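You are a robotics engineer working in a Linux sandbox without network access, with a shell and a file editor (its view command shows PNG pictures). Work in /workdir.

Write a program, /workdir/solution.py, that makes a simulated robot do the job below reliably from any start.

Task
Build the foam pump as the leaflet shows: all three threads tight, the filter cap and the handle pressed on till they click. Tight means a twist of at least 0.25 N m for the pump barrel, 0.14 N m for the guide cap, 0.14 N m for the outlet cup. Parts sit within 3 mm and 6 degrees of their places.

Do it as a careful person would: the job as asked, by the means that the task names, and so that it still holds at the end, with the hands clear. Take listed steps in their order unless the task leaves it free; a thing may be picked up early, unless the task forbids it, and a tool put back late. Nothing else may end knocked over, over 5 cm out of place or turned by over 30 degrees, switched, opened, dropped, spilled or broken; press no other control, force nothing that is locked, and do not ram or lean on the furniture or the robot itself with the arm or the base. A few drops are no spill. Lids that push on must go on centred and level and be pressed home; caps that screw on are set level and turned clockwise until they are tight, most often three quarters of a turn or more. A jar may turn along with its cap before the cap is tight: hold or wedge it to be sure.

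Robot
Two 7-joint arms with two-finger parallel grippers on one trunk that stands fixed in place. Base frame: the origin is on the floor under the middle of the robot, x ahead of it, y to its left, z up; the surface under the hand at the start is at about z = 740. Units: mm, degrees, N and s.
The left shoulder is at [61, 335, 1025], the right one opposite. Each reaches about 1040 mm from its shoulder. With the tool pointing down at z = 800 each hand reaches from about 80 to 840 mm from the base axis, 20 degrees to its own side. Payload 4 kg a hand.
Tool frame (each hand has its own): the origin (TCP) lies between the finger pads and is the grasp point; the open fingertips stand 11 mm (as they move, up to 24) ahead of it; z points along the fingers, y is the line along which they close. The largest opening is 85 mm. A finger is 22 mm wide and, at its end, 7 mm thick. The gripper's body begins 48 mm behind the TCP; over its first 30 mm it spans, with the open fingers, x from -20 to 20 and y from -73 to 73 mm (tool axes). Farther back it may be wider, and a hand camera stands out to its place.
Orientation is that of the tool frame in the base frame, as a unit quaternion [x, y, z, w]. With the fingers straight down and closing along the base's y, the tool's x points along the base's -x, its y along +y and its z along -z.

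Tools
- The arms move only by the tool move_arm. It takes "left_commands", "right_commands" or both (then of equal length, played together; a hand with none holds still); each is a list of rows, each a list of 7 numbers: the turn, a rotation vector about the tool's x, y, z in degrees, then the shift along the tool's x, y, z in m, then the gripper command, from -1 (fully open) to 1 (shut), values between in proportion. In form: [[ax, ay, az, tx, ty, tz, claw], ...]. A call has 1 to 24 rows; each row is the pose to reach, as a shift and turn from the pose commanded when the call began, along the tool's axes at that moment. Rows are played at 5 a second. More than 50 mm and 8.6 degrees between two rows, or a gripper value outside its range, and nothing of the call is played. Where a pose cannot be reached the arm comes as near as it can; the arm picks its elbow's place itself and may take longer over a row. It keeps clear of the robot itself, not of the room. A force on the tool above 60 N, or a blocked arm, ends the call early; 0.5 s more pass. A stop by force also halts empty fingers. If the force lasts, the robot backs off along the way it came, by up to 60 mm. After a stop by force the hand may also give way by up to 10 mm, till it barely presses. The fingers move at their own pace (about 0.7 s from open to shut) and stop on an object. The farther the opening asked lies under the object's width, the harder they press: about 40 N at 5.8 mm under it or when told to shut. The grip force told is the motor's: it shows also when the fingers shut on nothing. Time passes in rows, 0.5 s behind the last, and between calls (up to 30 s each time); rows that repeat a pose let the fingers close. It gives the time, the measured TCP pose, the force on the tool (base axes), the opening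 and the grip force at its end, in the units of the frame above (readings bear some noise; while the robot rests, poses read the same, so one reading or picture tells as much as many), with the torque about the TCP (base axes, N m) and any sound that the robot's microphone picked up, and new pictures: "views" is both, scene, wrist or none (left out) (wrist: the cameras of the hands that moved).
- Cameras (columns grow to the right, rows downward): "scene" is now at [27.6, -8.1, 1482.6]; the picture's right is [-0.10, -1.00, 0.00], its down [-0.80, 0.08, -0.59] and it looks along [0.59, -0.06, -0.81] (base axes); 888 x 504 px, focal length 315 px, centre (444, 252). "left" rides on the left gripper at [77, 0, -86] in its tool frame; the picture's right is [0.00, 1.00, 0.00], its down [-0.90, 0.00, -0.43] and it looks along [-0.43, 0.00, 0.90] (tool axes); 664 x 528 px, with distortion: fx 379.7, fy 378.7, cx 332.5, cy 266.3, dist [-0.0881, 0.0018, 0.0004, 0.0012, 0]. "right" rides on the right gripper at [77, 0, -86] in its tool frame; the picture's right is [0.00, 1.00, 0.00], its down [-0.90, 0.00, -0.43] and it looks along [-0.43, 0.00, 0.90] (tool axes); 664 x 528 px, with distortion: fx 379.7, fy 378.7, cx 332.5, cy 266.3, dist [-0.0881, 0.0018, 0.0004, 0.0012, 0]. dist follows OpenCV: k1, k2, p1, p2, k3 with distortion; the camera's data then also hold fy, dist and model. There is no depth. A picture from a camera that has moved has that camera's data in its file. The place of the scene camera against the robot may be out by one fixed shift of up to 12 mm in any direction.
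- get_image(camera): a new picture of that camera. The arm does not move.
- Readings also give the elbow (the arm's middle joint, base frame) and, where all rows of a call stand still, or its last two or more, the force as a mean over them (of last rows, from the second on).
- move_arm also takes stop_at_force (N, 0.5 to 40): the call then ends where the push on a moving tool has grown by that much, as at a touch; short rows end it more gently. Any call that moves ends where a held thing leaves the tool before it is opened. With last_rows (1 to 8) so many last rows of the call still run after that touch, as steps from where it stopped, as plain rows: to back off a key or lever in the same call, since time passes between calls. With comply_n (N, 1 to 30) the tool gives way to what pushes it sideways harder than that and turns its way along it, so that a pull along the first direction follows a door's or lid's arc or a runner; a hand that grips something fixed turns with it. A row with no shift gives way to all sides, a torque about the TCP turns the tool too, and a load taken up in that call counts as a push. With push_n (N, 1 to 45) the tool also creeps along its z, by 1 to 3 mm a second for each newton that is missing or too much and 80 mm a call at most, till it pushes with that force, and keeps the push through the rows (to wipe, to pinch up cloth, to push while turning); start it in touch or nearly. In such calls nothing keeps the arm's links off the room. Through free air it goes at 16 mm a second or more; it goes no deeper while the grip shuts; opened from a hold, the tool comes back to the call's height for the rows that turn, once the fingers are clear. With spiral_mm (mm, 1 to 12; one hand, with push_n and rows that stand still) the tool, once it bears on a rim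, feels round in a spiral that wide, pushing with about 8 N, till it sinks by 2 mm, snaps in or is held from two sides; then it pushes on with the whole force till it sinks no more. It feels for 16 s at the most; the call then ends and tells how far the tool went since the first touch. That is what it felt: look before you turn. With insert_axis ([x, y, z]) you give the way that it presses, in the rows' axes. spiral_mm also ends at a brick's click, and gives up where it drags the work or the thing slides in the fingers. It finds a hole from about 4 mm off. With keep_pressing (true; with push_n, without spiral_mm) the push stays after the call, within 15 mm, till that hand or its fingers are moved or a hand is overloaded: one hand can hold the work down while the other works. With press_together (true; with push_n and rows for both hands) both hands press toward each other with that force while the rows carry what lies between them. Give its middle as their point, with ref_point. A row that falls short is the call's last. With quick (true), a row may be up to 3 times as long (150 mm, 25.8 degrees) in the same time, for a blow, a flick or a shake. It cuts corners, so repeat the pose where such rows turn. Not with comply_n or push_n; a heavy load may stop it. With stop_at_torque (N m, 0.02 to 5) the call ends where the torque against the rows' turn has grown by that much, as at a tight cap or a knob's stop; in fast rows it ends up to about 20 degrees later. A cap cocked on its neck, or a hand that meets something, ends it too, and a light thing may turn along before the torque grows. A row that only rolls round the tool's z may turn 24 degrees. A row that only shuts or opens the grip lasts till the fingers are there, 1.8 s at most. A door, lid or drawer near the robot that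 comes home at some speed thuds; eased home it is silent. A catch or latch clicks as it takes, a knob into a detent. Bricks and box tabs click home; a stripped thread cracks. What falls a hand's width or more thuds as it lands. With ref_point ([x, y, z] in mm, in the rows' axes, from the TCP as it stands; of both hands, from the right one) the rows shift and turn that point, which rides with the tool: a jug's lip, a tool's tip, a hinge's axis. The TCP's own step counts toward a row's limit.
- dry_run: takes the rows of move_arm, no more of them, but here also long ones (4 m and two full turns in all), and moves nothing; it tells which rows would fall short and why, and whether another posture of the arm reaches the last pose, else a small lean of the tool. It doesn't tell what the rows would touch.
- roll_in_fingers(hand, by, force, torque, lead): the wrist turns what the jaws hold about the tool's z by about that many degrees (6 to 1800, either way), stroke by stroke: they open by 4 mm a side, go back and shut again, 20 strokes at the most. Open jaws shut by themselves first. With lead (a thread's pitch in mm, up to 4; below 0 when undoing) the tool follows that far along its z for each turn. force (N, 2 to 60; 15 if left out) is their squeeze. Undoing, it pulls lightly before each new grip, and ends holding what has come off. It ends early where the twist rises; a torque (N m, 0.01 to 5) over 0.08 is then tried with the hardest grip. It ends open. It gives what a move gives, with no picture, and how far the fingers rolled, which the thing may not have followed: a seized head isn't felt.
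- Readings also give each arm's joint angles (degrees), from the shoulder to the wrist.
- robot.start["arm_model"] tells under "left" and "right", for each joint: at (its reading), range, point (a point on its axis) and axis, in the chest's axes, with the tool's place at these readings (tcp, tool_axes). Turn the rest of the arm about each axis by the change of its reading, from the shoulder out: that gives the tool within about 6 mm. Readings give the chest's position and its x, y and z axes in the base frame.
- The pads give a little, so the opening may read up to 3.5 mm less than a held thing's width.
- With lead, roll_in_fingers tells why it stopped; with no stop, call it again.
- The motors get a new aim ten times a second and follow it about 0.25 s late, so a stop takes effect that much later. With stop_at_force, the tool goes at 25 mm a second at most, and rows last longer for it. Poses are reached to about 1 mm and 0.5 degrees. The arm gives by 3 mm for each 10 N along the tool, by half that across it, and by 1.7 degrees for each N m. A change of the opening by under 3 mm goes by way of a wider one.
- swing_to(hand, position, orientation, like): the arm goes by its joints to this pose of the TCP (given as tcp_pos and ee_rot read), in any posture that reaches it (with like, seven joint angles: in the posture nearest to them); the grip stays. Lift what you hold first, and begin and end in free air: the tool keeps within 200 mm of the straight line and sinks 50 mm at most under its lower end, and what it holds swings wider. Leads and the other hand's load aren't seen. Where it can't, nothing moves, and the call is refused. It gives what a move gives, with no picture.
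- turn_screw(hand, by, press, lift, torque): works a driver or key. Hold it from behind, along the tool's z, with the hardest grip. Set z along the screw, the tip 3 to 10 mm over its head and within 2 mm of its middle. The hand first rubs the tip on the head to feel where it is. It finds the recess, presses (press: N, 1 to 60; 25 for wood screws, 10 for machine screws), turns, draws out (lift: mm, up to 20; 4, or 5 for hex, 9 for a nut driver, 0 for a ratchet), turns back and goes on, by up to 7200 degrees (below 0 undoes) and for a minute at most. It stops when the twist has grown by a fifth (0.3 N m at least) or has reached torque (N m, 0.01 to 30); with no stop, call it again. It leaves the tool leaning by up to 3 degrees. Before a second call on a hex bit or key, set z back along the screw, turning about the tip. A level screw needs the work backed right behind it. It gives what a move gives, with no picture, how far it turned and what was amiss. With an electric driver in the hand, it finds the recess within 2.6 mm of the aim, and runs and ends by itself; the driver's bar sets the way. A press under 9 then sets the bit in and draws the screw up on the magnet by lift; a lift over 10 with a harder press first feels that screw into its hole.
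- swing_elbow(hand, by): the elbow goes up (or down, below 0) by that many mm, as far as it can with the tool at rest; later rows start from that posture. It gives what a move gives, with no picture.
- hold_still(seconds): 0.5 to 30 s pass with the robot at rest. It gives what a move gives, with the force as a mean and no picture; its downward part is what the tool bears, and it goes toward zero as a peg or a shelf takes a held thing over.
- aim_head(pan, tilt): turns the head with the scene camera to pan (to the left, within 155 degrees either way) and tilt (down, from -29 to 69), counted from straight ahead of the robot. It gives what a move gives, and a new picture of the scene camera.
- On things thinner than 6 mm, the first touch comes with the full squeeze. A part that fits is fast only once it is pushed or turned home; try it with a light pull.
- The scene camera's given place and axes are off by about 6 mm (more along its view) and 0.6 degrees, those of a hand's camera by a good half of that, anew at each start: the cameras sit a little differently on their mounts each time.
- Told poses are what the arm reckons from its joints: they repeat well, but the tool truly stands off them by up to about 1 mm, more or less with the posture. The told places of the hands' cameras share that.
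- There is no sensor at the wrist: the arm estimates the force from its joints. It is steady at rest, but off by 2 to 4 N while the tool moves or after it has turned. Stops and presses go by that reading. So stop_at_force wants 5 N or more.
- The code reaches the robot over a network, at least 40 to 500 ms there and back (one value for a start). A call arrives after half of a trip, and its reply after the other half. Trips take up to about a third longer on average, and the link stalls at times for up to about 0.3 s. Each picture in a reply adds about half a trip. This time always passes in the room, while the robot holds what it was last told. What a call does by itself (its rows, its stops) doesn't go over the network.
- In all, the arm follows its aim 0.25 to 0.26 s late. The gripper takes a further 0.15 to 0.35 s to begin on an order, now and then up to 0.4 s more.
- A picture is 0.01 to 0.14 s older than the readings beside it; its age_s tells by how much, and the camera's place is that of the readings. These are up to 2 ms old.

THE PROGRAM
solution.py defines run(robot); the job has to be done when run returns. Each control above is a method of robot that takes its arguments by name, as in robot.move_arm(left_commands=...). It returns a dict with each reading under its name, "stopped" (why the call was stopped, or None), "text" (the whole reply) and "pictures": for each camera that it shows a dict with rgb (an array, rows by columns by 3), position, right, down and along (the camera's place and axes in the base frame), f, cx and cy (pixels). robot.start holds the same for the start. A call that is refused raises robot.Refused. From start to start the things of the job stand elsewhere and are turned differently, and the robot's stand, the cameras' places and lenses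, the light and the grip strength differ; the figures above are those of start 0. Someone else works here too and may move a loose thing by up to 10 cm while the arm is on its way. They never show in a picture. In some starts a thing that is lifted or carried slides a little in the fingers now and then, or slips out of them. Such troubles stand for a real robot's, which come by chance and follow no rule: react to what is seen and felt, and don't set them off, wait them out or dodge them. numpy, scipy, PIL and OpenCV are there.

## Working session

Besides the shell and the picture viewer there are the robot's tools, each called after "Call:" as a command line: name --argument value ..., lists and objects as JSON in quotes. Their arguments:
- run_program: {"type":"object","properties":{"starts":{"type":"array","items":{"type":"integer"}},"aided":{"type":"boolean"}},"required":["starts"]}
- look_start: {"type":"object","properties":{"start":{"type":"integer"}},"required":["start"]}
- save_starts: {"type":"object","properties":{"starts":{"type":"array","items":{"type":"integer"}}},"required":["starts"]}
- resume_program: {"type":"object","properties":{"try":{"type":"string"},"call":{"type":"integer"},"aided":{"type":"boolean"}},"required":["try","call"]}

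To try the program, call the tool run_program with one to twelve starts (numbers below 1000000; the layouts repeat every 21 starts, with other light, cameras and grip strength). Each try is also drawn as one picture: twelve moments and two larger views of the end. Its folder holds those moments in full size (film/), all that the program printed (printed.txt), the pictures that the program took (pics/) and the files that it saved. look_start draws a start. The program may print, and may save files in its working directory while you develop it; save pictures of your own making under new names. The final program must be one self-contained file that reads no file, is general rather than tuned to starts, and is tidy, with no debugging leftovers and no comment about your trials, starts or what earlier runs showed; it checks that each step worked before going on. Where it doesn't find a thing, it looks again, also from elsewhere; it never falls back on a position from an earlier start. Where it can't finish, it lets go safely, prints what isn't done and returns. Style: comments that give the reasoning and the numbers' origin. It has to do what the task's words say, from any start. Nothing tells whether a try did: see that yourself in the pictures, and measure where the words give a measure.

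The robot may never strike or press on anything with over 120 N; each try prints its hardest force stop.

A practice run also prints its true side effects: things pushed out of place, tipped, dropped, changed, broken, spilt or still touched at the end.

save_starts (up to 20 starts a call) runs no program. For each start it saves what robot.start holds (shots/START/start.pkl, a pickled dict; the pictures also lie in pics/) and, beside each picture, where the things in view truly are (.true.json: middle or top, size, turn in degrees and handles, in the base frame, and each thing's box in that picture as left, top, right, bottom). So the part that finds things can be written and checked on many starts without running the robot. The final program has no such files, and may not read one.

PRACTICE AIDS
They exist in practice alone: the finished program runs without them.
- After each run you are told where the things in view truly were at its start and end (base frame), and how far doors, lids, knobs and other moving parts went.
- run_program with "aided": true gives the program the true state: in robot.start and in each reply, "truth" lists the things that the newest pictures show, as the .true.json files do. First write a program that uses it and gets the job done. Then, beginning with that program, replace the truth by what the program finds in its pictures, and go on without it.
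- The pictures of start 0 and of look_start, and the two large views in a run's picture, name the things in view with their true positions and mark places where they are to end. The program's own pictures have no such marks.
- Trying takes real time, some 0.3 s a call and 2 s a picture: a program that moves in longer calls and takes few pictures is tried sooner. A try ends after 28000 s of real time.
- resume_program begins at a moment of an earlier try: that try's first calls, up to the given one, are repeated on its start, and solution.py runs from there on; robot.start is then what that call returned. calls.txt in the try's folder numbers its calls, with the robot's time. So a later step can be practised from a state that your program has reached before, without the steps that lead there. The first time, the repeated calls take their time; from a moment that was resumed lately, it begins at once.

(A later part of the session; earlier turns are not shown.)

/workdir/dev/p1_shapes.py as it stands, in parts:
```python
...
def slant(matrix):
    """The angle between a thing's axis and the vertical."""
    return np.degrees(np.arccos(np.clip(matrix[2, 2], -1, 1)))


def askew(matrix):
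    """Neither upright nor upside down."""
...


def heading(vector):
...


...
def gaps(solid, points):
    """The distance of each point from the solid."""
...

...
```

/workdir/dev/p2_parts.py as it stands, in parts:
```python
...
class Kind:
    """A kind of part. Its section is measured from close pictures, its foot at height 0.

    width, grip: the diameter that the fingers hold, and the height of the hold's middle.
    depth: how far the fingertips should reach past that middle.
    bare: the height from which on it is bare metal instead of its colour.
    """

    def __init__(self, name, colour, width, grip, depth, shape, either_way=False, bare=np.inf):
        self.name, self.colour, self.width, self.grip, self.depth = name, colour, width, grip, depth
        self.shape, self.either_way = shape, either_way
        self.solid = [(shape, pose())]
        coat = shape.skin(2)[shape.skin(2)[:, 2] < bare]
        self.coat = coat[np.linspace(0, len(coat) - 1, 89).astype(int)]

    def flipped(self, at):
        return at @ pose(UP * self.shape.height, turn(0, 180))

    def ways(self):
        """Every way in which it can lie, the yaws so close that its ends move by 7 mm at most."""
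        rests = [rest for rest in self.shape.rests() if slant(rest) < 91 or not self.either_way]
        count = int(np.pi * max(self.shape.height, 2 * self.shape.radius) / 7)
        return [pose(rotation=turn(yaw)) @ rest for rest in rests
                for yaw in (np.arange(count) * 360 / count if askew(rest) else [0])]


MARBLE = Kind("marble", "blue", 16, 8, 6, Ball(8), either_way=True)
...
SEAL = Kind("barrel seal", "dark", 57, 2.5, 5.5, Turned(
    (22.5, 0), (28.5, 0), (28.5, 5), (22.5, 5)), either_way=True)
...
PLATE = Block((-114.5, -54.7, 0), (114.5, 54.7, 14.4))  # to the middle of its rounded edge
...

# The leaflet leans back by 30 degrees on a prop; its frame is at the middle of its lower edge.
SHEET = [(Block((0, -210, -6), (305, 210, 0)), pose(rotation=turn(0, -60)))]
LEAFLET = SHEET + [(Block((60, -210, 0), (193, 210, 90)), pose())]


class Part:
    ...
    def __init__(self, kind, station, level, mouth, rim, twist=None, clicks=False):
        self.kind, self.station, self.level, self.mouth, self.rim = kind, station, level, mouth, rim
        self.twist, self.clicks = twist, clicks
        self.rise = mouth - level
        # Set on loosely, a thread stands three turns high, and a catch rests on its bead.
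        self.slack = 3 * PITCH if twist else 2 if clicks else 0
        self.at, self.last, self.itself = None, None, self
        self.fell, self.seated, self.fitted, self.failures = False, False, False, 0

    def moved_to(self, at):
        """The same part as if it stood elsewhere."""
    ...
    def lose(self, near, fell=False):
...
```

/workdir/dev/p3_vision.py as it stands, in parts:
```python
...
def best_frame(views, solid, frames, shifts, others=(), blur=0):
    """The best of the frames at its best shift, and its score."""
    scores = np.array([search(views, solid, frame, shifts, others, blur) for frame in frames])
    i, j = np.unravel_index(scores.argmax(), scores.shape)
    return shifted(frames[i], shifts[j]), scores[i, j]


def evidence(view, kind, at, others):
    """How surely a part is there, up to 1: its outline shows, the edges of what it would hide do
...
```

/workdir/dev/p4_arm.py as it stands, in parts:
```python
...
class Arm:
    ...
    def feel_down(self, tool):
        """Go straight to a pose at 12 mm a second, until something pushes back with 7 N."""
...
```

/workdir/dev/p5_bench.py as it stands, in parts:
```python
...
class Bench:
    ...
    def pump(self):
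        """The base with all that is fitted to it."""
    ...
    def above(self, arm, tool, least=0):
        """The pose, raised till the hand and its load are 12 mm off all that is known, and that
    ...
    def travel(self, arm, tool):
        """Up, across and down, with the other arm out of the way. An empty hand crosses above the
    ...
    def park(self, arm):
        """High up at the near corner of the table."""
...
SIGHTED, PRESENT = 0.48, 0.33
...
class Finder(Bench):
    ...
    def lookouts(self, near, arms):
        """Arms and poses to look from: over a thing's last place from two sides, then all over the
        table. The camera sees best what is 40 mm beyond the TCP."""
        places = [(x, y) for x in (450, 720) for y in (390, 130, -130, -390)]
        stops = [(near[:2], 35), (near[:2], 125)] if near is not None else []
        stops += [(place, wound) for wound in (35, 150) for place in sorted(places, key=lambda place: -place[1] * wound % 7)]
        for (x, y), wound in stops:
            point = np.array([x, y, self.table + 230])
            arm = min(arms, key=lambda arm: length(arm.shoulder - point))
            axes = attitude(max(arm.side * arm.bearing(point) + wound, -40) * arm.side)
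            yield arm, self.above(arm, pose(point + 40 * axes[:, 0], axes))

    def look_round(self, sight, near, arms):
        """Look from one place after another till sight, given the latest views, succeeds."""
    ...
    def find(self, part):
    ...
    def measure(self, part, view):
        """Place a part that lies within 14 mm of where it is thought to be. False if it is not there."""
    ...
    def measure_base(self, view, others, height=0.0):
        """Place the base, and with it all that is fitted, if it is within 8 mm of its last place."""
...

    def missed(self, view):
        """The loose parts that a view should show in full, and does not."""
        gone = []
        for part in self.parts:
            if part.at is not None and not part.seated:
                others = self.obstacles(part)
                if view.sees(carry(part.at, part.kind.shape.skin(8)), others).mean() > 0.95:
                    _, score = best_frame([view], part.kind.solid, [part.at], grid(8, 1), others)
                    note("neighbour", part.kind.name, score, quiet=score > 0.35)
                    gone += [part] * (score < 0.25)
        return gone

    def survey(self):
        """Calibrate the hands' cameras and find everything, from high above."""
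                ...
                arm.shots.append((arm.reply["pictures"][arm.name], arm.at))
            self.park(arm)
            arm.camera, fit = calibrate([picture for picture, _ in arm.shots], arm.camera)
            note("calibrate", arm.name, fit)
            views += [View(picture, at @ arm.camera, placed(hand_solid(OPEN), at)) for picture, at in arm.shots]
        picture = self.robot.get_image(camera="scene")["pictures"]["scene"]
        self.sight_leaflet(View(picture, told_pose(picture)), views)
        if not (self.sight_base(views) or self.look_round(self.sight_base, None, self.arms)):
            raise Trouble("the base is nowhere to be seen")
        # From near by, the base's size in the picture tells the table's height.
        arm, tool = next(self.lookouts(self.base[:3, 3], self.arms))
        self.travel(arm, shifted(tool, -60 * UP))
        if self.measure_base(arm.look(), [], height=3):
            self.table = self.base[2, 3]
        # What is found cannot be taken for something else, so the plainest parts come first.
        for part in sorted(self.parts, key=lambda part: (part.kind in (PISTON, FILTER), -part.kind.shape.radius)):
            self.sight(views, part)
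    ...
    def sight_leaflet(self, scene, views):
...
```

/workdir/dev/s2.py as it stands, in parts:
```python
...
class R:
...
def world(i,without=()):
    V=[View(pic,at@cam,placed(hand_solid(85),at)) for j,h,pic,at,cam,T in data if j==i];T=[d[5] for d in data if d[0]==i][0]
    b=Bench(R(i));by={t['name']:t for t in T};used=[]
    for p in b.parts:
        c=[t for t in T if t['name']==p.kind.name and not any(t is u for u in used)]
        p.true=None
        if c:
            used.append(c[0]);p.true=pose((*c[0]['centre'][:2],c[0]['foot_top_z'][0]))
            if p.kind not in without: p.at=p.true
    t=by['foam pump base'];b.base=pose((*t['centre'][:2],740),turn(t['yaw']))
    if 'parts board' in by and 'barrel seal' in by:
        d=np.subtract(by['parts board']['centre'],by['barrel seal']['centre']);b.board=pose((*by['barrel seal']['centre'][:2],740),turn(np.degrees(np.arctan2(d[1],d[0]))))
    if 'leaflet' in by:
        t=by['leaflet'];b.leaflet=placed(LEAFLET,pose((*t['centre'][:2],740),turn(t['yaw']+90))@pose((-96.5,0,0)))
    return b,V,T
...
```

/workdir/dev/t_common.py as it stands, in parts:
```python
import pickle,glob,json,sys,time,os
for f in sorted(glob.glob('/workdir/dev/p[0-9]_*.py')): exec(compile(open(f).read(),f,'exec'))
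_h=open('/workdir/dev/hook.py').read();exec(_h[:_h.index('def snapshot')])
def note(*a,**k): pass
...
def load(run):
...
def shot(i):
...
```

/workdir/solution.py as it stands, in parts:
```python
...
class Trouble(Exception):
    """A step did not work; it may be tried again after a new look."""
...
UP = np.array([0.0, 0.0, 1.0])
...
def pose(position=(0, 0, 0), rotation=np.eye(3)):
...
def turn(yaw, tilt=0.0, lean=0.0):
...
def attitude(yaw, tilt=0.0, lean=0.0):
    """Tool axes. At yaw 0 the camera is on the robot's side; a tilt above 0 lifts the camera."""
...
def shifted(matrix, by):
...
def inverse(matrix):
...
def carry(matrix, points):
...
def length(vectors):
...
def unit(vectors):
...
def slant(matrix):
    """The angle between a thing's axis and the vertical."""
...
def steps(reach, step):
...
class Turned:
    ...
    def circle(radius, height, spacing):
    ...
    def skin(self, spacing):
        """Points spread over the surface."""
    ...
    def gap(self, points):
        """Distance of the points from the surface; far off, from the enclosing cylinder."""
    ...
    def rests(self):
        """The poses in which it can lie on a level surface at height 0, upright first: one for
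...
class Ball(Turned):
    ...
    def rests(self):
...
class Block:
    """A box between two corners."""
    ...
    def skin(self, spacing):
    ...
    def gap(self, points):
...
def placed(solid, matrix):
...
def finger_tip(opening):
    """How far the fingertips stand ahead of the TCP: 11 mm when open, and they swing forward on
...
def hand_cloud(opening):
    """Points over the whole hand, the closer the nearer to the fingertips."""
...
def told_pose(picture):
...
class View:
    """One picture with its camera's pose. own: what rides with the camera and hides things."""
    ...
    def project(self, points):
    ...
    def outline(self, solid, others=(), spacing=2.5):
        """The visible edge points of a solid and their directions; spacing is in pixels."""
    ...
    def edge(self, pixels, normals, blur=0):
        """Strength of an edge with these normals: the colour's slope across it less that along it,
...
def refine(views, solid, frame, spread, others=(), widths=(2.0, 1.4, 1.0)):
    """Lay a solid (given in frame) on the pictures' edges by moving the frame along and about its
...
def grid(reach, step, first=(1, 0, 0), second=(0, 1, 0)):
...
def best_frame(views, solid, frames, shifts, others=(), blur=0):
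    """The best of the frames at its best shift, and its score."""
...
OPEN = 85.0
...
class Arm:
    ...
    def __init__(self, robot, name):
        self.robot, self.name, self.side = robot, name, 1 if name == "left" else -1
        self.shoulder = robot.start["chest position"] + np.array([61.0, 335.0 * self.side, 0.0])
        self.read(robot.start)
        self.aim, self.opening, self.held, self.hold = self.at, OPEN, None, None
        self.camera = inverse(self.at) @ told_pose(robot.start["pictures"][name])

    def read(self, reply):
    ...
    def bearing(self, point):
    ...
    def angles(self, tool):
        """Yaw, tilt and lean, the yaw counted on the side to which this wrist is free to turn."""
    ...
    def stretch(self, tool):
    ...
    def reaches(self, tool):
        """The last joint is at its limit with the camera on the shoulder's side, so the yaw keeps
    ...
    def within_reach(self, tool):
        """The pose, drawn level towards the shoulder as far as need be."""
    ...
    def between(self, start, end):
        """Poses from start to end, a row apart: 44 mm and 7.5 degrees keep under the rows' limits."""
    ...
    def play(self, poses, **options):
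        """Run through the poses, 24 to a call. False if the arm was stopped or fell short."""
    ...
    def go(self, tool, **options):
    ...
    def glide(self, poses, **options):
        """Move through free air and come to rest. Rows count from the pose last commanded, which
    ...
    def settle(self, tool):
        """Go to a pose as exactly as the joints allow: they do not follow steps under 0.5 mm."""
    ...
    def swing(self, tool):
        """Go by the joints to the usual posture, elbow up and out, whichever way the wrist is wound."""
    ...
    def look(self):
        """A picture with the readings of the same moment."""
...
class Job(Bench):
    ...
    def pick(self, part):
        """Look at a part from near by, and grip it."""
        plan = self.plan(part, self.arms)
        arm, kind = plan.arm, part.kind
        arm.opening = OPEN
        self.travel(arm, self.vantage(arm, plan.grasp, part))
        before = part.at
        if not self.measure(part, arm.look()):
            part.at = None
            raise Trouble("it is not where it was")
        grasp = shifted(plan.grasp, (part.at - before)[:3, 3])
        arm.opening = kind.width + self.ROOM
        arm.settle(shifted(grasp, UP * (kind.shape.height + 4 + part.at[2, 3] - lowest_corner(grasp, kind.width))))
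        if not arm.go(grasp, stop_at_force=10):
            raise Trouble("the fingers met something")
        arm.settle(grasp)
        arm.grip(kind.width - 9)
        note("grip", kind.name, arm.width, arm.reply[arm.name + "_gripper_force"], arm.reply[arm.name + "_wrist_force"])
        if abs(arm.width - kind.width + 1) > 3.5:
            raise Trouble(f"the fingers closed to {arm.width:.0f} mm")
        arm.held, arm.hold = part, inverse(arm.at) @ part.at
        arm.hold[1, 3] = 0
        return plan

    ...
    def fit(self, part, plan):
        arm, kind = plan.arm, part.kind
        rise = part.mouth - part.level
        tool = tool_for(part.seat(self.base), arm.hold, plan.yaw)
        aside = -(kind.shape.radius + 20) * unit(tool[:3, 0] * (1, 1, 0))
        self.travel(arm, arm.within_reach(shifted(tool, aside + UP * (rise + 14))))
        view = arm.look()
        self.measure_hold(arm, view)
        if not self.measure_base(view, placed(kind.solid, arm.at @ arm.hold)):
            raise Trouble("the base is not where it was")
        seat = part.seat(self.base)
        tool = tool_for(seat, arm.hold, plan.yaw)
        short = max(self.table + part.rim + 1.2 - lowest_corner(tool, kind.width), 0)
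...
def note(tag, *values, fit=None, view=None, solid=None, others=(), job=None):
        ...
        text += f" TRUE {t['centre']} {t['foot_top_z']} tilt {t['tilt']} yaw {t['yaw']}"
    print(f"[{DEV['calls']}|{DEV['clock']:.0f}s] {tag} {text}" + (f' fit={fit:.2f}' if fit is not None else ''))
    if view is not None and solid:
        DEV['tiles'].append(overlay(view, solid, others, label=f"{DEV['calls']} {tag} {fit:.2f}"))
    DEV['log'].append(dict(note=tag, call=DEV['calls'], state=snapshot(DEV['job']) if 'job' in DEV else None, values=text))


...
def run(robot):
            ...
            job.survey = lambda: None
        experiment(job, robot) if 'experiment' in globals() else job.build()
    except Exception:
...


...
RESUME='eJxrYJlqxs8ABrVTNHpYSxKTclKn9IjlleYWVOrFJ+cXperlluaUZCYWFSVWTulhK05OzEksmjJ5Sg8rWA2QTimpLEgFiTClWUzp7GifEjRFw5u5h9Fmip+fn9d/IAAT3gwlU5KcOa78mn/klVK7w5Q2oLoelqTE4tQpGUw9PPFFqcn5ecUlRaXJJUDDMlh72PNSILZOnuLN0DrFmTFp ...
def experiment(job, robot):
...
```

```bash
cd /workdir/dev; rm p6_job.tmp p7_steps.tmp; python3 - <<'EOF'
s=open('p2_parts.py').read()
s=s.replace('''# The leaflet leans back by 30 degrees on a prop; its frame is at the middle of its lower edge.
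SHEET = [(Block((0, -210, -6), (305, 210, 0)), pose(rotation=turn(0, -60)))]
LEAFLET = SHEET + [(Block((60, -210, 0), (193, 210, 90)), pose())]''','''# The leaflet leans back by 30 degrees on a prop; its frame is at the middle of its lower edge.
# It is seen only from afar, so as an obstacle it is taken 10 mm larger.
SHEET = [(Block((0, -210, -6), (305, 210, 0)), pose(rotation=turn(0, -60)))]
LEAFLET = [(Block((-10, -220, -40), (315, 220, 10)), SHEET[0][1]), (Block((40, -220, 0), (200, 220, 90)), pose())]''')
open('p2_parts.py','w').write(s)
EOF
cat > p6_plan.py <<'EOF'


# --------------------------------------------------------------------------------- the grips

ROOM = 18  # the fingers come down this much wider than the part
TILTS = (0, -10, 10, -19, 19, -27, 30, -35, 45, 55, 70)  # beyond -35 the camera would meet the table


def lowest_corner(tool, opening):
    """The height of the fingertips' lowest corner."""
    return carry(tool, np.array([[x, 0, finger_tip(opening)] for x in (-11, 11)]))[:, 2].min()


def holds(kind, tilt):
    """Poses of a part in the tool frame with the tool tilted against its axis, the firmest first.
    The hold's middle may move towards a corner of the pads, to keep that corner off something."""
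    axes = attitude(0, tilt)
    places = sorted(itertools.product((0, -4, 4, -7, 7), np.arange(kind.depth, 1.4, -1.0)),
                    key=lambda place: 0.4 * abs(place[0]) - place[1])
    return [inverse(pose(UP * kind.grip - axes @ (across, 0, finger_tip(kind.width) - depth), axes))
            for across, depth in places]


def tool_for(foot, yaw, lie, hold):
    """The tool's pose, at this yaw, that puts the held part's foot there with its axis tilted by lie."""
    return pose(foot, turn(yaw, lie)) @ inverse(hold)


class Plan:
    """A way to move a part: the arm, the tool's pose for the grip, and how the part is put down.
    No foot stands for its seat."""

    def __init__(self, arm, grasp, yaw, foot=None, lie=0):
        self.arm, self.grasp, self.yaw, self.foot, self.lie = arm, grasp, yaw, foot, lie


class Planner(Finder):
    def clear(self, tool, opening, obstacles):
        """Whether the hand is free of the table and all things, also on the last of its way down."""
        cloud = carry(tool, hand_cloud(round(opening)))
        return cloud[:, 2].min() > self.table and gap(obstacles, np.vstack([cloud, cloud + 25 * UP])) > 3.5

    def grasps(self, part, arms):
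        """(cost, arm, yaw, the tool's tilt, the part's in the same sense) of each way to come at a
        part, the easiest first. After a failure another side is preferred."""
        if askew(part.at):
            ways = [(heading(part.at[:3, 2]) + back, sense * slant(part.at)) for back, sense in ((0, 1), (180, -1))]
        else:
            ways = [(yaw, 180 * round(slant(part.at) / 180)) for yaw in range(0, 360, 15)]
        found, liked = [], 30 + 50 * (part.failures % 3)
        for arm, (yaw, lie), tilt in itertools.product(arms, ways, TILTS):
            tool = pose(carry(part.at, UP * part.kind.grip), attitude(yaw, tilt))
            tool = tool @ pose(UP * (part.kind.depth - finger_tip(part.kind.width)))
            if arm.reaches(tool) and arm.reaches(shifted(tool, 40 * UP)):
                cost = abs(tilt) + arm.stretch(tool) / 25 + abs(arm.side * arm.angles(tool)[0] - liked) / 25
                found.append((cost, arm, yaw, tilt, lie))
        return sorted(found, key=lambda grasp: grasp[0])

    def grasp_pose(self, part, yaw, tilt, lie, obstacles, rest=None):
        """The tool's pose and the hold of a grasp that is free, and that keeps the fingertips off
        the table also with the part set down in rest."""
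        kind, floor = part.kind, self.floor(part.at[None, :3, 3])[0]
        options = [(tool_for(part.at[:3, 3], yaw, lie, hold), hold) for hold in holds(kind, tilt - lie)
                   if rest is None or lowest_corner(rest @ inverse(hold), kind.width) > 0.9]
        for tool, hold in [option for option in options if lowest_corner(option[0], kind.width) > floor + 0.9][:8]:
            if (self.clear(tool, kind.width + ROOM, obstacles)
                    and gap(obstacles, carry(tool, hand_cloud(round(kind.width)))) > 1.5
                    and gap(placed(kind.solid, part.at), carry(tool, hand_cloud(round(kind.width + ROOM)))) > 3):
                return tool, hold
        return None, None

    def yaw_at(self, arm, part, hold, near, foot=None, lie=0):
        """A yaw at which the arm reaches that place, else the part's seat, with the hand clear."""
        obstacles, options = self.obstacles(part), []
        rise, rim = (part.rise + 21, part.rim + 4) if foot is None else (30, 0)
        for yaw in arm.side * np.arange(-45, 275, 15):
            tool = tool_for(part.seat(self.base)[:3, 3] if foot is None else foot, yaw, lie, hold)
            if arm.reaches(tool) and arm.reaches(shifted(tool, rise * UP)):
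                options.append((abs(yaw - near) / 15 + max(arm.stretch(tool) - 600, 0) / 15, yaw, tool))
        for _, yaw, tool in sorted(options, key=lambda option: option[0]):
            lift = max(self.table + rim - lowest_corner(tool, part.kind.width), 0)
            if self.clear(shifted(tool, lift * UP), part.kind.width + 12, obstacles):
                return yaw
        return None

    def plan_fit(self, part, arms):
        """Straight into the seat. The part goes in upright also from a tilted tool, which reaches
        farther; the seal is too flat to be held so."""
        limit = 0 if part.kind is SEAL else 30 if part.kind is MARBLE else 19
        obstacles, hopeless = self.obstacles(part), set()
        for _, arm, yaw, tilt, lie in self.grasps(part, arms):
            if abs(lie) > 25 or abs(tilt - lie) > limit or (arm, tilt) in hopeless:
                continue
            tool, hold = self.grasp_pose(part, yaw, tilt, lie, obstacles)
            if tool is not None:
                there = self.yaw_at(arm, part, hold, arm.angles(tool)[0])
                if there is not None:
                    return Plan(arm, tool, there)
                hopeless.add((arm, tilt))
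        return None

    def free_spots(self, part, room):
        """Bare places on the table, those first that lie on the part's way to the base."""
        places = np.array([(x, y, self.table) for x in range(340, 761, 30) for y in range(-420, 421, 30)], float)
        bare = gaps(self.obstacles(part), places + 8 * UP)
        way = length(places - part.at[:3, 3]) + 1.2 * length(places - self.base[:3, 3]) - 4 * np.minimum(bare, room + 60)
        return [places[i] for i in way.argsort() if bare[i] > room]

    def plan_stand(self, part, arms):
        """To a free spot, upright and where an arm can take it on to its seat. The tool can turn a
        part by about 100 degrees, so one that is upside down is first laid on its side."""
        kind, obstacles = part.kind, self.obstacles(part)
        side = min(kind.shape.rests(), key=lambda rest: abs(slant(rest) - 90))
        places = self.free_spots(part, kind.shape.radius + 45)[:60]
        useful = functools.cache(lambda i: self.plan_fit(part.moved_to(pose(places[i])), self.arms) is not None)
        for rest in [pose()] + [side] * (slant(part.at) > 110):
            options = []
            for (cost, arm, yaw, tilt, lie), sense in itertools.product(self.grasps(part, arms), (1, -1)):
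                after = (tilt - lie + sense * slant(rest) + 180) % 360 - 180
                if -38 < after < 76 and (sense == 1 or askew(rest)):
                    options.append((cost + abs(after) / 2, arm, yaw, tilt, lie, sense * slant(rest)))
            hopeless = set()
            for _, arm, yaw, tilt, lie, after in sorted(options, key=lambda option: option[0]):
                if (arm, tilt, lie, after) in hopeless:
                    continue
                tool, hold = self.grasp_pose(part, yaw, tilt, lie, obstacles, pose(rest[:3, 3], turn(0, after)))
                if tool is None:
                    continue
                for i, place in enumerate(places):
                    there = self.yaw_at(arm, part, hold, arm.angles(tool)[0], place + rest[:3, 3], after)
                    if there is not None and useful(i):
                        return Plan(arm, tool, there, place + rest[:3, 3], after)
                hopeless.add((arm, tilt, lie, after))
        return None

    def plan(self, part, arms):
        plan = self.plan_fit(part, arms) or self.plan_stand(part, arms)
        if plan is None:
            raise Trouble("no hand can get at it")
        return plan
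EOF
cat > p7_steps.py <<'EOF'


# ----------------------------------------------------------------------------------- the job

class Job(Planner):
    def vantage(self, arm, tool, solid):
        """From where to look at what the tool is to take: the fingertips 20 mm over its top, and
        the camera nearly above it, so that a doubt about the height hardly moves it sideways."""
        arm.opening = OPEN
        top = max(carry(at, shape.skin(5))[:, 2].max() for shape, at in solid)
        rise = max(top + 20 - lowest_corner(tool, OPEN), 45)
        return self.above(arm, shifted(tool, UP * rise - 30 * tool[:3, 0] * (1, 1, 0)))

    def pick(self, part):
        """Look at a part from near by, and grip it."""
        kind, plan = part.kind, self.plan(part, self.arms)
        arm = plan.arm
        self.travel(arm, self.vantage(arm, plan.grasp, placed(kind.solid, part.at)))
        view = arm.look()
        if not self.measure(part, view):
            part.lose(part.at[:3, 3])
            raise Trouble("it is not where it was")
        for other in self.missed(view, part):
            other.lose(other.at[:3, 3])
            raise Trouble(f"the {other.kind.name} near it has been moved")
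        plan = self.plan(part, [arm])
        note("plan", kind.name, arm.name, arm.angles(plan.grasp), plan.yaw, plan.foot, plan.lie)
        arm.opening = kind.width + ROOM
        top = carry(part.at, kind.shape.skin(5))[:, 2].max()
        over = shifted(plan.grasp, UP * (top + 4 - lowest_corner(plan.grasp, kind.width)))
        self.travel(arm, over)
        arm.settle(arm.within_reach(over))
        if not arm.play(arm.between(arm.aim, plan.grasp) + [plan.grasp], stop_at_force=9):
            arm.glide(shifted(arm.aim, 30 * UP))
            raise Trouble("the fingers met something")
        arm.settle(plan.grasp)
        # 9 mm under its width is past the full squeeze.
        arm.grip(max(kind.width - 9, 0))
        note("grip", kind.name, arm.width, arm.reply[arm.name + "_gripper_force"], arm.reply[arm.name + "_wrist_force"])
        if abs(arm.width - kind.width + 1) > 3.5:
            arm.grip(kind.width + ROOM)
            arm.glide(over)
            part.lose(part.at[:3, 3], fell=True)
            raise Trouble("the fingers did not close on it")
        # The pads centre it and lay its axis between them.
        hold = inverse(arm.at) @ part.at
        lie = np.degrees(np.arctan2(hold[0, 2], hold[2, 2]))
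        arm.hold = pose(carry(hold, UP * kind.grip) * (1, 0, 1), turn(0, lie)) @ pose(-UP * kind.grip)
        arm.held, part.seated = part, False
        for each in self.arms:
            each.snapped = False
        return plan

    def measure_hold(self, arm, view):
        """See how the part sits in the fingers. A shift along the line of sight hardly shows, so it
        is taken to have slid only if that fits the picture clearly better."""
        kind = arm.held.kind
        grip = arm.at @ pose(carry(arm.hold, UP * kind.grip))
        solid = placed(kind.solid, inverse(grip) @ arm.at @ arm.hold)
        firm, fit = refine([view], solid, grip, [0.3, 0.3, 0.5, 0, 0.2, 0])
        frames = [grip @ pose(rotation=turn(0, tilt)) for tilt in steps(0 if kind is MARBLE else 21, 3)]
        slid, _ = best_frame([view], solid, frames, grid(14, 0.8, grip[:3, 0], grip[:3, 2]))
        slid, better = refine([view], solid, slid, [2, 0.3, 2, 0, 2, 0])
        frame = slid if better > fit + 0.1 else firm
        note("hold", kind.name, inverse(grip) @ firm, inverse(grip) @ slid, better, arm=arm, at=frame @ solid[0][1], fit=fit, view=view, solid=placed(solid, frame))
        arm.hold = inverse(arm.at) @ frame @ solid[0][1]

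    def check_base(self, arm, view, others):
        """Place the base from this view, or else look for it."""
        if not self.measure_base(view, others):
            if not self.look_round(self.sight_base, self.base[:3, 3], [arm] if arm.held else self.arms):
                raise Trouble("the base is nowhere to be seen")
            raise Trouble("the base is not where it was")

    def insert(self, arm, part, yaw):
        """Take the held part into its seat and let it go."""
        kind = part.kind
        # The hand stops a little beyond the seat, so that the load does not hide it from the camera.
        tool = tool_for(part.seat(self.base)[:3, 3], yaw, 0, arm.hold)
        beyond = -(kind.shape.radius + 20) * unit(tool[:3, 0] * (1, 1, 0))
        self.travel(arm, self.above(arm, shifted(tool, beyond + UP * (part.rise + 14))))
        view = arm.look()
        self.measure_hold(arm, view)
        self.check_base(arm, view, arm.load())
        yaw = self.yaw_at(arm, part, arm.hold, yaw)
        if yaw is None:
            raise Trouble("it cannot be taken to its seat as it is held")
        tool = tool_for(part.seat(self.base)[:3, 3], yaw, 0, arm.hold)
        # Where the fingers cannot follow it down, it is let go just over the rim.
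        short = max(self.table + part.rim + 1.2 - lowest_corner(tool, kind.width), 0)
        entry = shifted(tool, UP * max(part.rise + 4, short))
        self.travel(arm, entry)
        arm.settle(entry)
        bottom = shifted(tool, UP * (short or -1.5))
        arm.feel_down(bottom)
        note("insert", kind.name, short, (arm.at - tool)[:3, 3], arm.reply[arm.name + "_wrist_force"], arm.reply.get("heard"), arm=arm)
        if (arm.at - tool)[2, 3] > max(short, part.slack) + 3.5:
            arm.glide(shifted(arm.aim, UP * (entry - arm.aim)[2, 3]))
            raise Trouble("it does not go in")
        self.let_go(arm, 12)
        part.at, part.seated, part.fell = shifted(part.seat(self.base), UP * part.slack), True, False

    def let_go(self, arm, room):
        width, arm.held = arm.held.kind.width, None
        arm.grip(width + room)

    def set_down(self, arm, part, foot, yaw, lie):
        """Put the held part on the table, having looked how it sits in the fingers."""
        tool = tool_for(foot, yaw, lie, arm.hold)
        self.travel(arm, self.above(arm, shifted(tool, 20 * UP)))
        self.measure_hold(arm, arm.look())
        tool = tool_for(foot, yaw, lie, arm.hold)
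        self.travel(arm, shifted(tool, 8 * UP))
        arm.feel_down(shifted(tool, -UP))
        part.at = pose(foot, turn(yaw, lie))
        self.let_go(arm, ROOM)
        self.rise(arm, part)

    def rise(self, arm, part):
        """Draw the open fingers straight up off a part."""
        top = carry(part.at, part.kind.shape.skin(5))[:, 2].max()
        arm.glide(shifted(arm.aim, UP * max(top + 10 - lowest_corner(arm.aim, arm.opening), 5)))

    def move(self, part):
        """Take a part to its seat, or to a place from where that can be done."""
        plan = self.pick(part)
        arm = plan.arm
        if plan.foot is not None:
            return self.set_down(arm, part, plan.foot, plan.yaw, plan.lie)
        for _ in range(3):
            try:
                self.insert(arm, part, plan.yaw)
                return self.rise(arm, part)
            except Trouble as trouble:
                if arm.held is None:
                    raise
                print(f"{part.kind.name}: {trouble}")
        raise Trouble("it is put down for a new grip")

    def put_away(self, arm):
        """Stand the held part on a free spot, or else put it back as it was."""
        part, near = arm.held, arm.angles(arm.at)[0]
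        for place in self.free_spots(part, part.kind.shape.radius + 45)[:60]:
            yaw = self.yaw_at(arm, part, arm.hold, near, place)
            if yaw is not None:
                return self.set_down(arm, part, place, yaw, 0)
        yaw = heading(part.at[:3, 2]) if askew(part.at) else near
        sense = 1 if arm.reaches(tool_for(part.at[:3, 3], yaw, slant(part.at), arm.hold)) else -1
        self.set_down(arm, part, part.at[:3, 3], yaw + 90 * (1 - sense), sense * slant(part.at))

    def over_seat(self, part, height, tilts=(0,)):
        """The nearer arm, and its pose with the fingers' ends at that height over a part's foot."""
        point = carry(part.at, UP * height)
        arm = min(self.arms, key=lambda arm: length(arm.shoulder - point))
        yaw = arm.bearing(point) + arm.side * (55 + 50 * (part.failures % 3))
        tools = [pose(point, attitude(yaw, tilt)) for tilt in tilts]
        return arm, next((tool for tool in tools if arm.reaches(tool)), tools[-1])

    def inspect(self, part):
        """Look at a part on its seat. Returns how far above its home it is."""
        kind = part.kind
        arm = min(self.arms, key=lambda arm: (arm in self.parked, length(arm.at[:3, 3] - part.at[:3, 3])))
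        tool = pose(part.at[:3, 3], attitude(arm.angles(arm.aim)[0]))
        self.travel(arm, self.vantage(arm, tool, placed(kind.solid, part.at) + [
            (shape, at) for shape, at in self.pump() if length((at - part.at)[:2, 3]) < 10 and shape is not PLATE]))
        view = arm.look()
        self.check_base(arm, view, placed(kind.solid, part.at))
        seat, others = part.seat(self.base), self.obstacles(part)
        frames = [shifted(seat, UP * lift) for lift in np.arange(-1, part.rise + 5, 3)]
        at, _ = best_frame([view], kind.solid, frames, steps(1.5, 0.25)[:, None] * UP, others)
        at, fit = refine([view], kind.solid, at, [0.4, 0.4, 1, 0, 0, 0], others)
        score, height = evidence(view, kind, at, others), (at - seat)[2, 3]
        note("inspect", kind.name, score, (at - seat)[:3, 3], part=part, fit=fit, view=view, solid=placed(kind.solid, at), others=others)
        if score < PRESENT or height > part.slack + 3.5:
            part.lose(seat[:3, 3], fell=True)
            raise Trouble("it does not sit in its seat")
        part.at = shifted(seat, UP * np.clip(height, 0, part.slack))
        return height

    def press(self, part):
        """Press a part's middle with the shut fingers, harder and harder, till it clicks. The tool
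        gives way sideways meanwhile, or it would shove the light base about."""
        arm, tips = self.over_seat(part, part.kind.shape.height, tilts=(0, -10, -19))
        tool = tips @ pose(-UP * finger_tip(0))
        arm.opening = 0
        self.travel(arm, shifted(tool, 14 * UP))
        arm.settle(arm.within_reach(shifted(tool, 8 * UP)))
        arm.feel_down(shifted(tool, -4 * UP))
        for push in (10, 15, 22, 32):
            if not arm.snapped:
                arm.play([arm.aim] * 10, push_n=push, comply_n=1.5, insert_axis=(-UP @ arm.aim[:3, :3]).tolist())
                note("press", push, (arm.at - tool)[:3, 3], arm.reply[arm.name + "_wrist_force"], arm.reply.get("heard"), part=part)
        arm.glide(shifted(arm.aim, 35 * UP))
        if not arm.snapped:
            raise Trouble("it does not click")

    def screw(self, part):
        """Run a part down its thread with a light twist, then tighten it."""
        kind = part.kind
        arm, tips = self.over_seat(part, kind.grip - kind.depth + (part.slack - (part.at - part.seat(self.base))[2, 3]) / 2)
        tool = tips @ pose(-UP * finger_tip(kind.width))
        arm.opening = kind.width + ROOM
        over = shifted(tool, UP * (kind.shape.height - kind.grip + kind.depth + 4))
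        self.travel(arm, over)
        arm.settle(arm.within_reach(over))
        if not arm.play(arm.between(arm.aim, tool) + [tool], stop_at_force=9):
            arm.glide(over)
            raise Trouble("the fingers met something")

        def roll(by, torque):
            # The hand wanders by a millimetre or two in a call, so it is centred again for each.
            arm.settle(pose((*tool[:2, 3], arm.at[2, 3]), attitude(arm.angles(arm.at)[0])))
            rolled, stopped = arm.roll(by, torque)
            note("roll", kind.name, by, torque, rolled, stopped, (arm.at - tool)[:3, 3], part=part)
            return rolled, stopped

        try:
            # A call ends after about a minute, which is some 800 degrees.
            if not any(roll(1200, 0.1)[1] for _ in range(3)):
                part.seated = False
                raise Trouble("its thread does not take")
            # The wrist's reading of the twist is rough, so well over the least is asked. Weak fingers
            # may slip before that, or the base turn along: hence the short strokes, and a second aim.
            if not any(roll(18, torque)[1] for torque in [part.twist + 0.14] * 2 + [part.twist + 0.07] * 2):
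                raise Trouble("it does not get tight")
        finally:
            arm.grip(kind.width + ROOM)
            self.rise(arm, part)
            # Rolling may leave the wrist wound either way. The swing can sink by 50 mm.
            high = arm.within_reach(pose((*tool[:2, 3], self.table + 340), attitude(arm.angles(tool)[0])))
            arm.glide(pose(high[:3, 3], attitude(arm.angles(arm.aim)[0])))
            arm.swing(high)

    def fasten(self, part):
        """Make a seated part fast, and see that it is home."""
        height = self.inspect(part)
        if part.twist:
            self.screw(part)
            height = self.inspect(part)
        elif part.clicks and not any(arm.snapped for arm in self.arms):
            self.press(part)
            height = self.inspect(part)
        if height > 3.5:
            part.seated = False
            raise Trouble(f"it stands {height:.0f} mm too high")
        part.at, part.fitted = part.seat(self.base), True

    def advance(self, part):
        """One more step with a part, from whatever state it is in."""
        for arm in self.arms:
            if arm.held:
                self.put_away(arm)
        for other in self.parts:
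            if other.at is None and (other is part or other.last is not None):
                found, other.last = self.find(other), None
                if other is part and not found:
                    part.fell = True
                    raise Trouble("it is nowhere to be seen")
        off = inverse(part.seat(self.base)) @ part.at
        if part.fell and length(off[:2, 3]) < 3 and off[2, 3] < part.slack + 3 and slant(part.at) < 6:
            part.seated, part.fell = True, False
        if not part.seated:
            self.move(part)
        if part.seated:
            self.fasten(part)

    def build(self):
        self.survey()
        for part in self.parts:
            for _ in range(12):
                note("step", part.kind.name, job=self)
                try:
                    self.advance(part)
                except (Trouble, self.robot.Refused) as trouble:
                    print(f"{part.kind.name}: {trouble}")
                    part.failures += 1
                if part.fitted:
                    break
            else:
                raise Trouble(f"the {part.kind.name} could not be fitted")

    def finish(self):
        """Put down what is held and take the hands away."""
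        for arm in self.arms:
            try:
                if arm.held:
                    self.put_away(arm)
                if arm not in self.parked:
                    self.park(arm)
            except (Trouble, self.robot.Refused) as trouble:
                print(f"The {arm.name} hand stays where it is: {trouble}")


def run(robot):
    job = Job(robot)
    try:
        job.build()
    except (Trouble, robot.Refused) as trouble:
        print(f"Given up: {trouble}.")
    job.finish()
    missing = [part.kind.name for part in job.parts if not part.fitted]
    print("Not fitted: " + ", ".join(missing) if missing else "The pump is built.")
EOF
python3 - <<'EOF'
s=open('/workdir/dev/p5_bench.py').read()
s=s.replace("def missed(self, view):","def missed(self, view, but):").replace("if part.at is not None and not part.seated:","if part.at is not None and part is not but and not part.seated:").replace("[part.at], grid(8, 1), others)","[part.at], grid(14, 1), others)")
s=s.replace("sorted(places, key=lambda place: -place[1] * wound % 7)","places").replace("places = [(x, y) for x in (450, 720) for y in (390, 130, -130, -390)]","places = [(x, y) for y in (390, 130, -130, -390) for x in (450, 720)]")
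open('/workdir/dev/p5_bench.py','w').write(s)
EOF
cat > hook.py <<'EOF'


# ======================= development hook (not part of the final program) =======================
import pickle, time, base64, zlib
np.set_printoptions(suppress=True, precision=1, linewidth=220)
DEV = dict(calls=0, log=[], tiles=[], clock=0, truth=[], text=[])


def overlay(view, solid, others=(), size=200, label='', pad=14):
    P, D = view.outline(solid, others, spacing=3)
    uv = view.project(P if len(P) else np.array([at[:3, 3] for _, at in solid]))
    c = (uv.min(0) + uv.max(0)) / 2; h = max((uv.max(0) - uv.min(0)).max() / 2 + pad, 45); s = size / (2 * h)
    M = np.array([[s, 0, size / 2 - s * c[0]], [0, s, size / 2 - s * c[1]]])
    im = cv2.warpAffine((255 * (view.rgb / 255) ** .75).astype(np.uint8), M, (size, size), flags=cv2.INTER_CUBIC)
    for p in (uv - c) * s + size / 2: cv2.circle(im, (int(p[0] * 8), int(p[1] * 8)), 4, (255, 0, 255), -1, cv2.LINE_AA, 3)
    im = np.ascontiguousarray(im[::-1, ::-1]); cv2.putText(im, label, (3, 14), 0, .45, (255, 255, 0)); return im


def snapshot(job):
    return copy.deepcopy(dict(table=job.table, base=job.base, board=job.board,
                parts=[{k: getattr(p, k) for k in ('at', 'last', 'fell', 'seated', 'fitted', 'failures')} for p in job.parts],
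                leaflet=[(s.low, s.high, at) for s, at in job.leaflet], parked=[a.name for a in job.parked],
                arms=[dict(camera=a.camera, aim=a.aim, opening=a.opening, hold=a.hold, shoulder=a.shoulder, snapped=a.snapped, at=a.at, width=a.width,
                           held=job.parts.index(a.held) if a.held else None) for a in job.arms]))


def restore(job, st):
    job.table, job.base, job.board = st['table'], st['base'], st['board']
    job.leaflet = [(Block(a, b), at) for a, b, at in st['leaflet']]
    for p, d in zip(job.parts, st['parts']): p.__dict__.update(d)
    for a, d in zip(job.arms, st['arms']):
        a.__dict__.update(d); a.held = None if d['held'] is None else job.parts[d['held']]
    job.parked = {a for a in job.arms if a.name in st['parked']}


def fmt(v):
    if isinstance(v, np.ndarray) and v.shape == (4, 4):
        return f'{v[:3, 3]}' + (f'/{slant(v):.0f}@{heading(v[:3, 2]):.0f}' if slant(v) > .5 else f'y{heading(v[:3, 0]):.0f}')
    return f'{v:.2f}' if isinstance(v, float) else str(np.asarray(v)) if isinstance(v, list) else str(v)


def note(tag, *values, fit=None, view=None, solid=None, others=(), job=None, part=None, arm=None, at=None, quiet=False):
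    text = ' '.join(fmt(v) for v in values) + (f' fit={fit:.2f}' if fit is not None else '')
    if arm is not None and arm.held: part, at = arm.held, arm.at @ arm.hold if at is None else at
    elif part is not None:
        at = next((v for v in values if isinstance(v, np.ndarray) and v.shape == (4, 4)), solid[0][1] if solid else part.at)
    if part is not None and at is not None:
        mid = carry(at, UP * part.kind.shape.height / 2)
        c = [t for t in DEV['truth'] if t['name'] == part.kind.name]
        if c:
            t = min(c, key=lambda t: length(t['centre'] - mid)); text += f" ERR {mid - t['centre']} z{t['foot_top_z'][0]:.0f} t{t['tilt']} y{t['yaw']:.0f}"
    if not quiet: DEV['text'].append(f"[{DEV['calls']}|{DEV['clock']:.0f}s] {tag} {text}")
    if view is not None and solid:
        DEV['tiles'].append(overlay(view, solid, others, label=f"{DEV['calls']} {tag} {fit:.2f}"))
    DEV['log'].append(dict(note=tag, call=DEV['calls'], state=snapshot(DEV['job']) if 'job' in DEV else None, values=text, raw=values, at=at))


_print = print
def print(*a, **k):
    line = f"[{DEV['calls']}|{DEV['clock']:.0f}s] !! " + ' '.join(map(str, a)); DEV['text'].append(line); _print(line[:160])


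class Proxy:
    def __init__(self, robot):
        self._r, self.start, self.Refused = robot, robot.start, robot.Refused
        self.keep('start', {}, robot.start)

    def keep(self, name, kw, reply):
        r = dict(reply)
        r['pictures'] = {k: {**p, 'rgb': cv2.imencode('.png', p['rgb'])[1]} for k, p in (reply.get('pictures') or {}).items()}
        DEV['log'].append(dict(name=name, kw=kw, reply=r, call=DEV['calls']))
        DEV['clock'] = reply.get('clock', DEV['clock'])
        if reply.get('heard'): DEV['text'].append(f"[{DEV['calls']}] heard {reply['heard']}")
        if reply.get('truth'):
            names = {t['name'] for t in reply['truth']}
            DEV['truth'] = list(reply['truth']) + [t for t in DEV['truth'] if t['name'] not in names]

    def __getattr__(self, name):
        def call(**kw):
            DEV['calls'] += 1
            reply = getattr(self._r, name)(**kw)
            self.keep(name, kw, reply)
            return reply
        return call


_run, _init = run, Job.__init__
def init(self, robot):
    _init(self, robot); DEV['job'] = self
    if RESUME:
        restore(self, DEV['st']); self.survey = lambda: None
        for a in self.arms: a.read(robot.start)
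    if 'experiment' in globals(): self.build = lambda: experiment(self, robot)
Job.__init__ = init


def run(robot):
    import traceback
    robot = Proxy(robot)
    try:
        if RESUME:
            st = DEV['st'] = pickle.loads(zlib.decompress(base64.b64decode(RESUME)))
            DEV['calls'] = st['call']
            fake = dict(rgb=None, position=[0, 0, 0], right=[1, 0, 0], down=[0, 1, 0], along=[0, 0, 1])
            robot.start = {'chest position': [0, 0, 1025], **robot.start, 'pictures': dict(left=fake, right=fake)}
        _run(robot)
    except Exception:
        DEV['text'].append(traceback.format_exc()); _print(traceback.format_exc()[-700:])
    finally:
        pickle.dump(DEV['log'], open('log.pkl', 'wb'))
        open('notes.txt', 'w').write('\n'.join(DEV['text']) + '\n')
        tiles = DEV['tiles']
        for k in range(0, len(tiles), 40):
            t = tiles[k:k + 40]; t += [t[0] * 0] * (-len(t) % 8)
            cv2.imwrite(f'tiles{k // 40}.png', np.vstack([np.hstack(t[i:i + 8]) for i in range(0, len(t), 8)])[..., ::-1])
        _print('cpu', round(time.process_time()))
EOF
cat > mk.py <<'EOF'
# usage: mk.py dev [run call] [x.py] | final
import sys,glob,pickle,base64,zlib,re
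src=''.join(open(f).read() for f in sorted(glob.glob('/workdir/dev/p[0-9]_*.py')))
args=sys.argv[2:];extra=''.join(open(a).read() for a in args if a.endswith('.py'));args=[a for a in args if not a.endswith('.py')];res=''
if sys.argv[1]=='final':
    open('/workdir/solution.py','w').write(re.sub(r'(?m)^ *note\(.*\n','',src));sys.exit()
if args:
    L=pickle.load(open(glob.glob(f'/workdir/runs/{args[0]}*/log.pkl')[0],'rb'));call=int(args[1])
    st=[e for e in L if e.get('note') and e['call']<=call][-1]['state'];st['call']=call
    res=base64.b64encode(zlib.compress(pickle.dumps(st))).decode()
open('/workdir/solution.py','w').write(src+open('/workdir/dev/hook.py').read()+f"\nRESUME={res!r}\n"+extra)
EOF
sed -i "s/_h\[:_h.index('def snapshot')\]/_h[:_h.index('def note')]/" t_common.py
cat > t5.py <<'EOF'
exec(open('s2.py').read().split("if __name__")[0])
for i in range(21):
    b,V,T=world(i);b.__class__=Job;out=[];t0=time.time()
    if i+21<41:
        for p in b.parts:
            if p.at is None:
                c=[t for t in shot(i+21)[1] if t['name']==p.kind.name and all(q.at is None or length(q.at[:2,3]-t['centre'][:2])>5 for q in b.parts)]
                if c: p.at=pose((*c[0]['centre'][:2],c[0]['foot_top_z'][0]))
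    p=R(i).start['pictures']['scene'];Finder.sight_leaflet(b,View(p,told_pose(p)),V)
    for p in b.parts:
        if p.at is not None:
            try:
                pl=b.plan(p,b.arms);t=pl.arm.angles(pl.grasp)[1]
                if pl.foot is not None or abs(t)>1: out.append(f"{p.kind.name[-6:]}:{t:.0f}"+('*' if pl.foot is not None else ''))
            except Trouble: out.append(p.kind.name+':NONE')
        p.at=p.seat(b.base);p.fitted=p.seated=True
        if p.twist:
            a,tips=b.over_seat(p,p.kind.grip-p.kind.depth+p.slack)
            if not a.reaches(tips@pose(-UP*finger_tip(p.kind.width))): out.append('NOROLL')
    print(i,f'{time.time()-t0:.0f}s',*out)
EOF
sed -i 's/b=Bench(R(i))/b=Finder(R(i))/' s2.py; python3 t5.py
```

```text
0 1s marble:-10 et cup:-10 barrel:-10 handle:-10
1 1s er cap:-10 piston:-19 buffer:10
2 2s marble:-10 marble:-10 e cage:-10 e cage:-10 filter:-10 barrel:-10 piston:-10Traceback (most recent call last):
  File "/workdir/dev/t5.py", line 13, in <module>
    pl=b.plan(p,b.arms);t=pl.arm.angles(pl.grasp)[1]
  File "/workdir/dev/p6_plan.py", line 137, in plan
    plan = self.plan_fit(part, arms) or self.plan_stand(part, arms)
                                        ~~~~~~~~~~~~~~~^^^^^^^^^^^^
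  File "/workdir/dev/p6_plan.py", line 116, in plan_stand
    for rest in [pose()] + [side] * (slant(part.at) > 110):
                           ~~~~~~~^~~~~~~~~~~~~~~~~~~~~~~~
TypeError: can't multiply sequence by non-int of type 'numpy.bool'
```

```bash
cd /workdir/dev; sed -i 's/return np.degrees(np.arccos(np.clip(matrix\[2, 2\], -1, 1)))/return float(np.degrees(np.arccos(np.clip(matrix[2, 2], -1, 1))))/' p1_shapes.py; sed -i 's/return shifted(frames\[i\], shifts\[j\]), scores\[i, j\]/return shifted(frames[i], shifts[j]), float(scores[i, j])/' p3_vision.py; python3 t5.py
```

```text
0 1s marble:-10 et cup:-10 barrel:-10 handle:-10
1 1s er cap:-10 piston:-19 buffer:10
2 1s marble:-10 marble:-10 e cage:-10 e cage:-10 filter:-10 barrel:-10 piston:-10
3 2s marble:-10 e cage:-10 barrel:-27* piston:-10
4 1s marble:-10 e cage:-10 piston:-10 de cap:10
5 2s e cage:-10 filter:-10 er cap:-10 buffer:-10
6 2s er cap:-10 barrel:-10 piston:-10
7 2s marble:-10 filter:-27* barrel:-10 piston:-10
8 2s e cage:-10
9 2s e cage:-10 barrel:10 piston:-10
10 2s e cage:-10 e cage:-10
11 1s marble:-10 filter:-19 barrel:-10 piston:-10
12 1s e cage:-10 barrel:-10 piston:-10
13 2s marble:-10 e cage:-10 filter:-19 er cap:-10 piston:-10 de cap:-10 buffer:-10
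14 2s marble:-10 e cage:-10 filter:-10 er cap:-10 barrel:-10 piston:-10 de cap:-10 buffer:-10 handle:-10
15 2s handle:10
16 2s marble:10 filter:19 handle:-10
17 2s e cage:-19 filter:-10 er cap:-10 barrel:-10 buffer:-10 handle:10
18 2s e cage:-10 filter:10 barrel:-10 piston:-10
19 1s e cage:-10 barrel:-10 piston:-19 de cap:-10 handle:-10
20 2s marble:-10 e cage:30* er cap:-10 piston:-19 de cap:-10 handle:-10
```

```bash
cd /workdir/dev; python3 mk.py dev; python3 -m pyflakes ../solution.py 2>/dev/null | head
```

```text
(no output)
```

Call:
run_program --starts '[6,14]' --aided true

```text
start 6: the program ran to its end; ended at 890 s after 262 calls; force stops 0; side effects: none; picture: runs/018_start6/film.png
truly, at the start (base frame, mm): marble middle [458.0, 159.0, 748.0], turned 13.0 degrees; valve cage middle [708.0, 245.0, 750.0], turned -136.0 degrees; marble middle [466.0, -77.0, 748.0], turned 175.0 degrees; valve cage middle [414.0, 13.0, 750.0], turned 37.0 degrees; barrel seal middle [565.0, 249.0, 760.0], turned -85.0 degrees; piston middle [546.0, 391.0, 803.0], turned -120.0 degrees; rubber buffer middle [611.0, -237.0, 745.0], turned 13.0 degrees; air filter middle [408.0, -167.0, 753.0], turned -117.0 degrees; pump barrel middle [715.0, 69.0, 792.0], turned -60.0 degrees; guide cap middle [487.0, 3.0, 751.0], turned 122.0 degrees; pump handle middle [705.0, -172.0, 753.0], turned 7.0 degrees; outlet cup middle [589.0, -476.0, 763.0], turned -101.0 degrees; filter cap middle [726.0, -48.0, 755.0], turned 77.0 degrees; parts board middle [570.0, 198.0, 749.0], turned -85.0 degrees; foam pump base middle [605.0, -50.0, 763.0], turned -90.0 degrees
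truly, at the end (base frame, mm): valve cage middle [605.0, -128.0, 789.0], turned -135.0 degrees; marble middle [605.0, -128.0, 785.0], turned 175.0 degrees; barrel seal middle [606.0, -50.0, 769.0], turned -85.0 degrees; piston middle [605.0, -50.0, 859.0], turned -119.0 degrees; rubber buffer middle [605.0, -50.0, 893.0], turned 14.0 degrees; air filter middle [604.0, 28.0, 770.0], turned -108.0 degrees; pump barrel middle [605.0, -50.0, 824.0], turned -70.0 degrees; guide cap middle [605.0, -50.0, 876.0], turned 121.0 degrees; pump handle middle [605.0, -49.0, 921.0], turned 8.0 degrees; outlet cup middle [605.0, -128.0, 797.0], turned -99.0 degrees; filter cap middle [605.0, 28.0, 773.0], turned 78.0 degrees
[245|854s] !! pump handle: it is not where it was
[262|890s] !! The pump is built.
cpu 55

start 14: the program ran to its end; ended at 769 s after 219 calls; force stops 0; side effects: none; picture: runs/018_start14/film.png
truly, at the start (base frame, mm): marble middle [493.0, 1.0, 748.0], turned -114.0 degrees; valve cage middle [501.0, -45.0, 750.0], turned 33.0 degrees; marble middle [686.0, 431.0, 748.0], turned 12.0 degrees; valve cage middle [688.0, 211.0, 750.0], turned -69.0 degrees; barrel seal middle [491.0, 324.0, 760.0], turned -82.0 degrees; piston middle [602.0, 190.0, 803.0], turned 30.0 degrees; rubber buffer middle [768.0, -208.0, 745.0], turned 28.0 degrees; air filter middle [443.0, -216.0, 753.0], turned -110.0 degrees; pump barrel middle [787.0, 116.0, 792.0], turned -108.0 degrees; guide cap middle [515.0, -176.0, 751.0], turned -174.0 degrees; pump handle middle [662.0, -414.0, 753.0], turned -82.0 degrees; outlet cup middle [666.0, -181.0, 763.0], turned 43.0 degrees; filter cap middle [692.0, -308.0, 755.0], turned -168.0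 degrees; parts board middle [498.0, 273.0, 749.0], turned -82.0 degrees; foam pump base middle [655.0, 0.0, 763.0], turned -90.0 degrees
truly, at the end (base frame, mm): barrel seal middle [654.0, 0.0, 769.0], turned -82.0 degrees; piston middle [654.0, 0.0, 859.0], turned 29.0 degrees; rubber buffer middle [768.0, -208.0, 745.0], turned 28.0 degrees; pump barrel middle [655.0, 0.0, 824.0], turned -119.0 degrees; guide cap middle [515.0, -176.0, 751.0], turned -174.0 degrees; pump handle middle [662.0, -414.0, 753.0], turned -82.0 degrees; outlet cup middle [655.0, -78.0, 797.0], turned 44.0 degrees; filter cap middle [655.0, 78.0, 773.0], turned -121.0 degrees; parts board middle [498.0, 273.0, 749.0], turned -82.0 degrees
[46|129s] !! valve cage: it is not where it was
[117|293s] !! filter cap: it is not where it was
[210|720s] !! piston: it does not sit in its seat
[218|757s] !! piston: no hand can get at it
[218|757s] !! piston: no hand can get at it
[218|757s] !! piston: no hand can get at it
[218|757s] !! piston: no hand can get at it
[218|757s] !! piston: no hand can get at it
[218|757s] !! piston: no hand can get at it
[218|757s] !! piston: no hand can get at it
[218|757s] !! piston: no hand can get at it
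[218|757s] !! piston: no hand can get at it
[218|757s] !! piston: no hand can get at it
[218|757s] !! piston: no hand can get at it
[218|757s] !! Given up: the piston could not be fitted.
[219|769s] !! Not fitted: piston, guide cap, rubber buffer, pump handle
cpu 70
```

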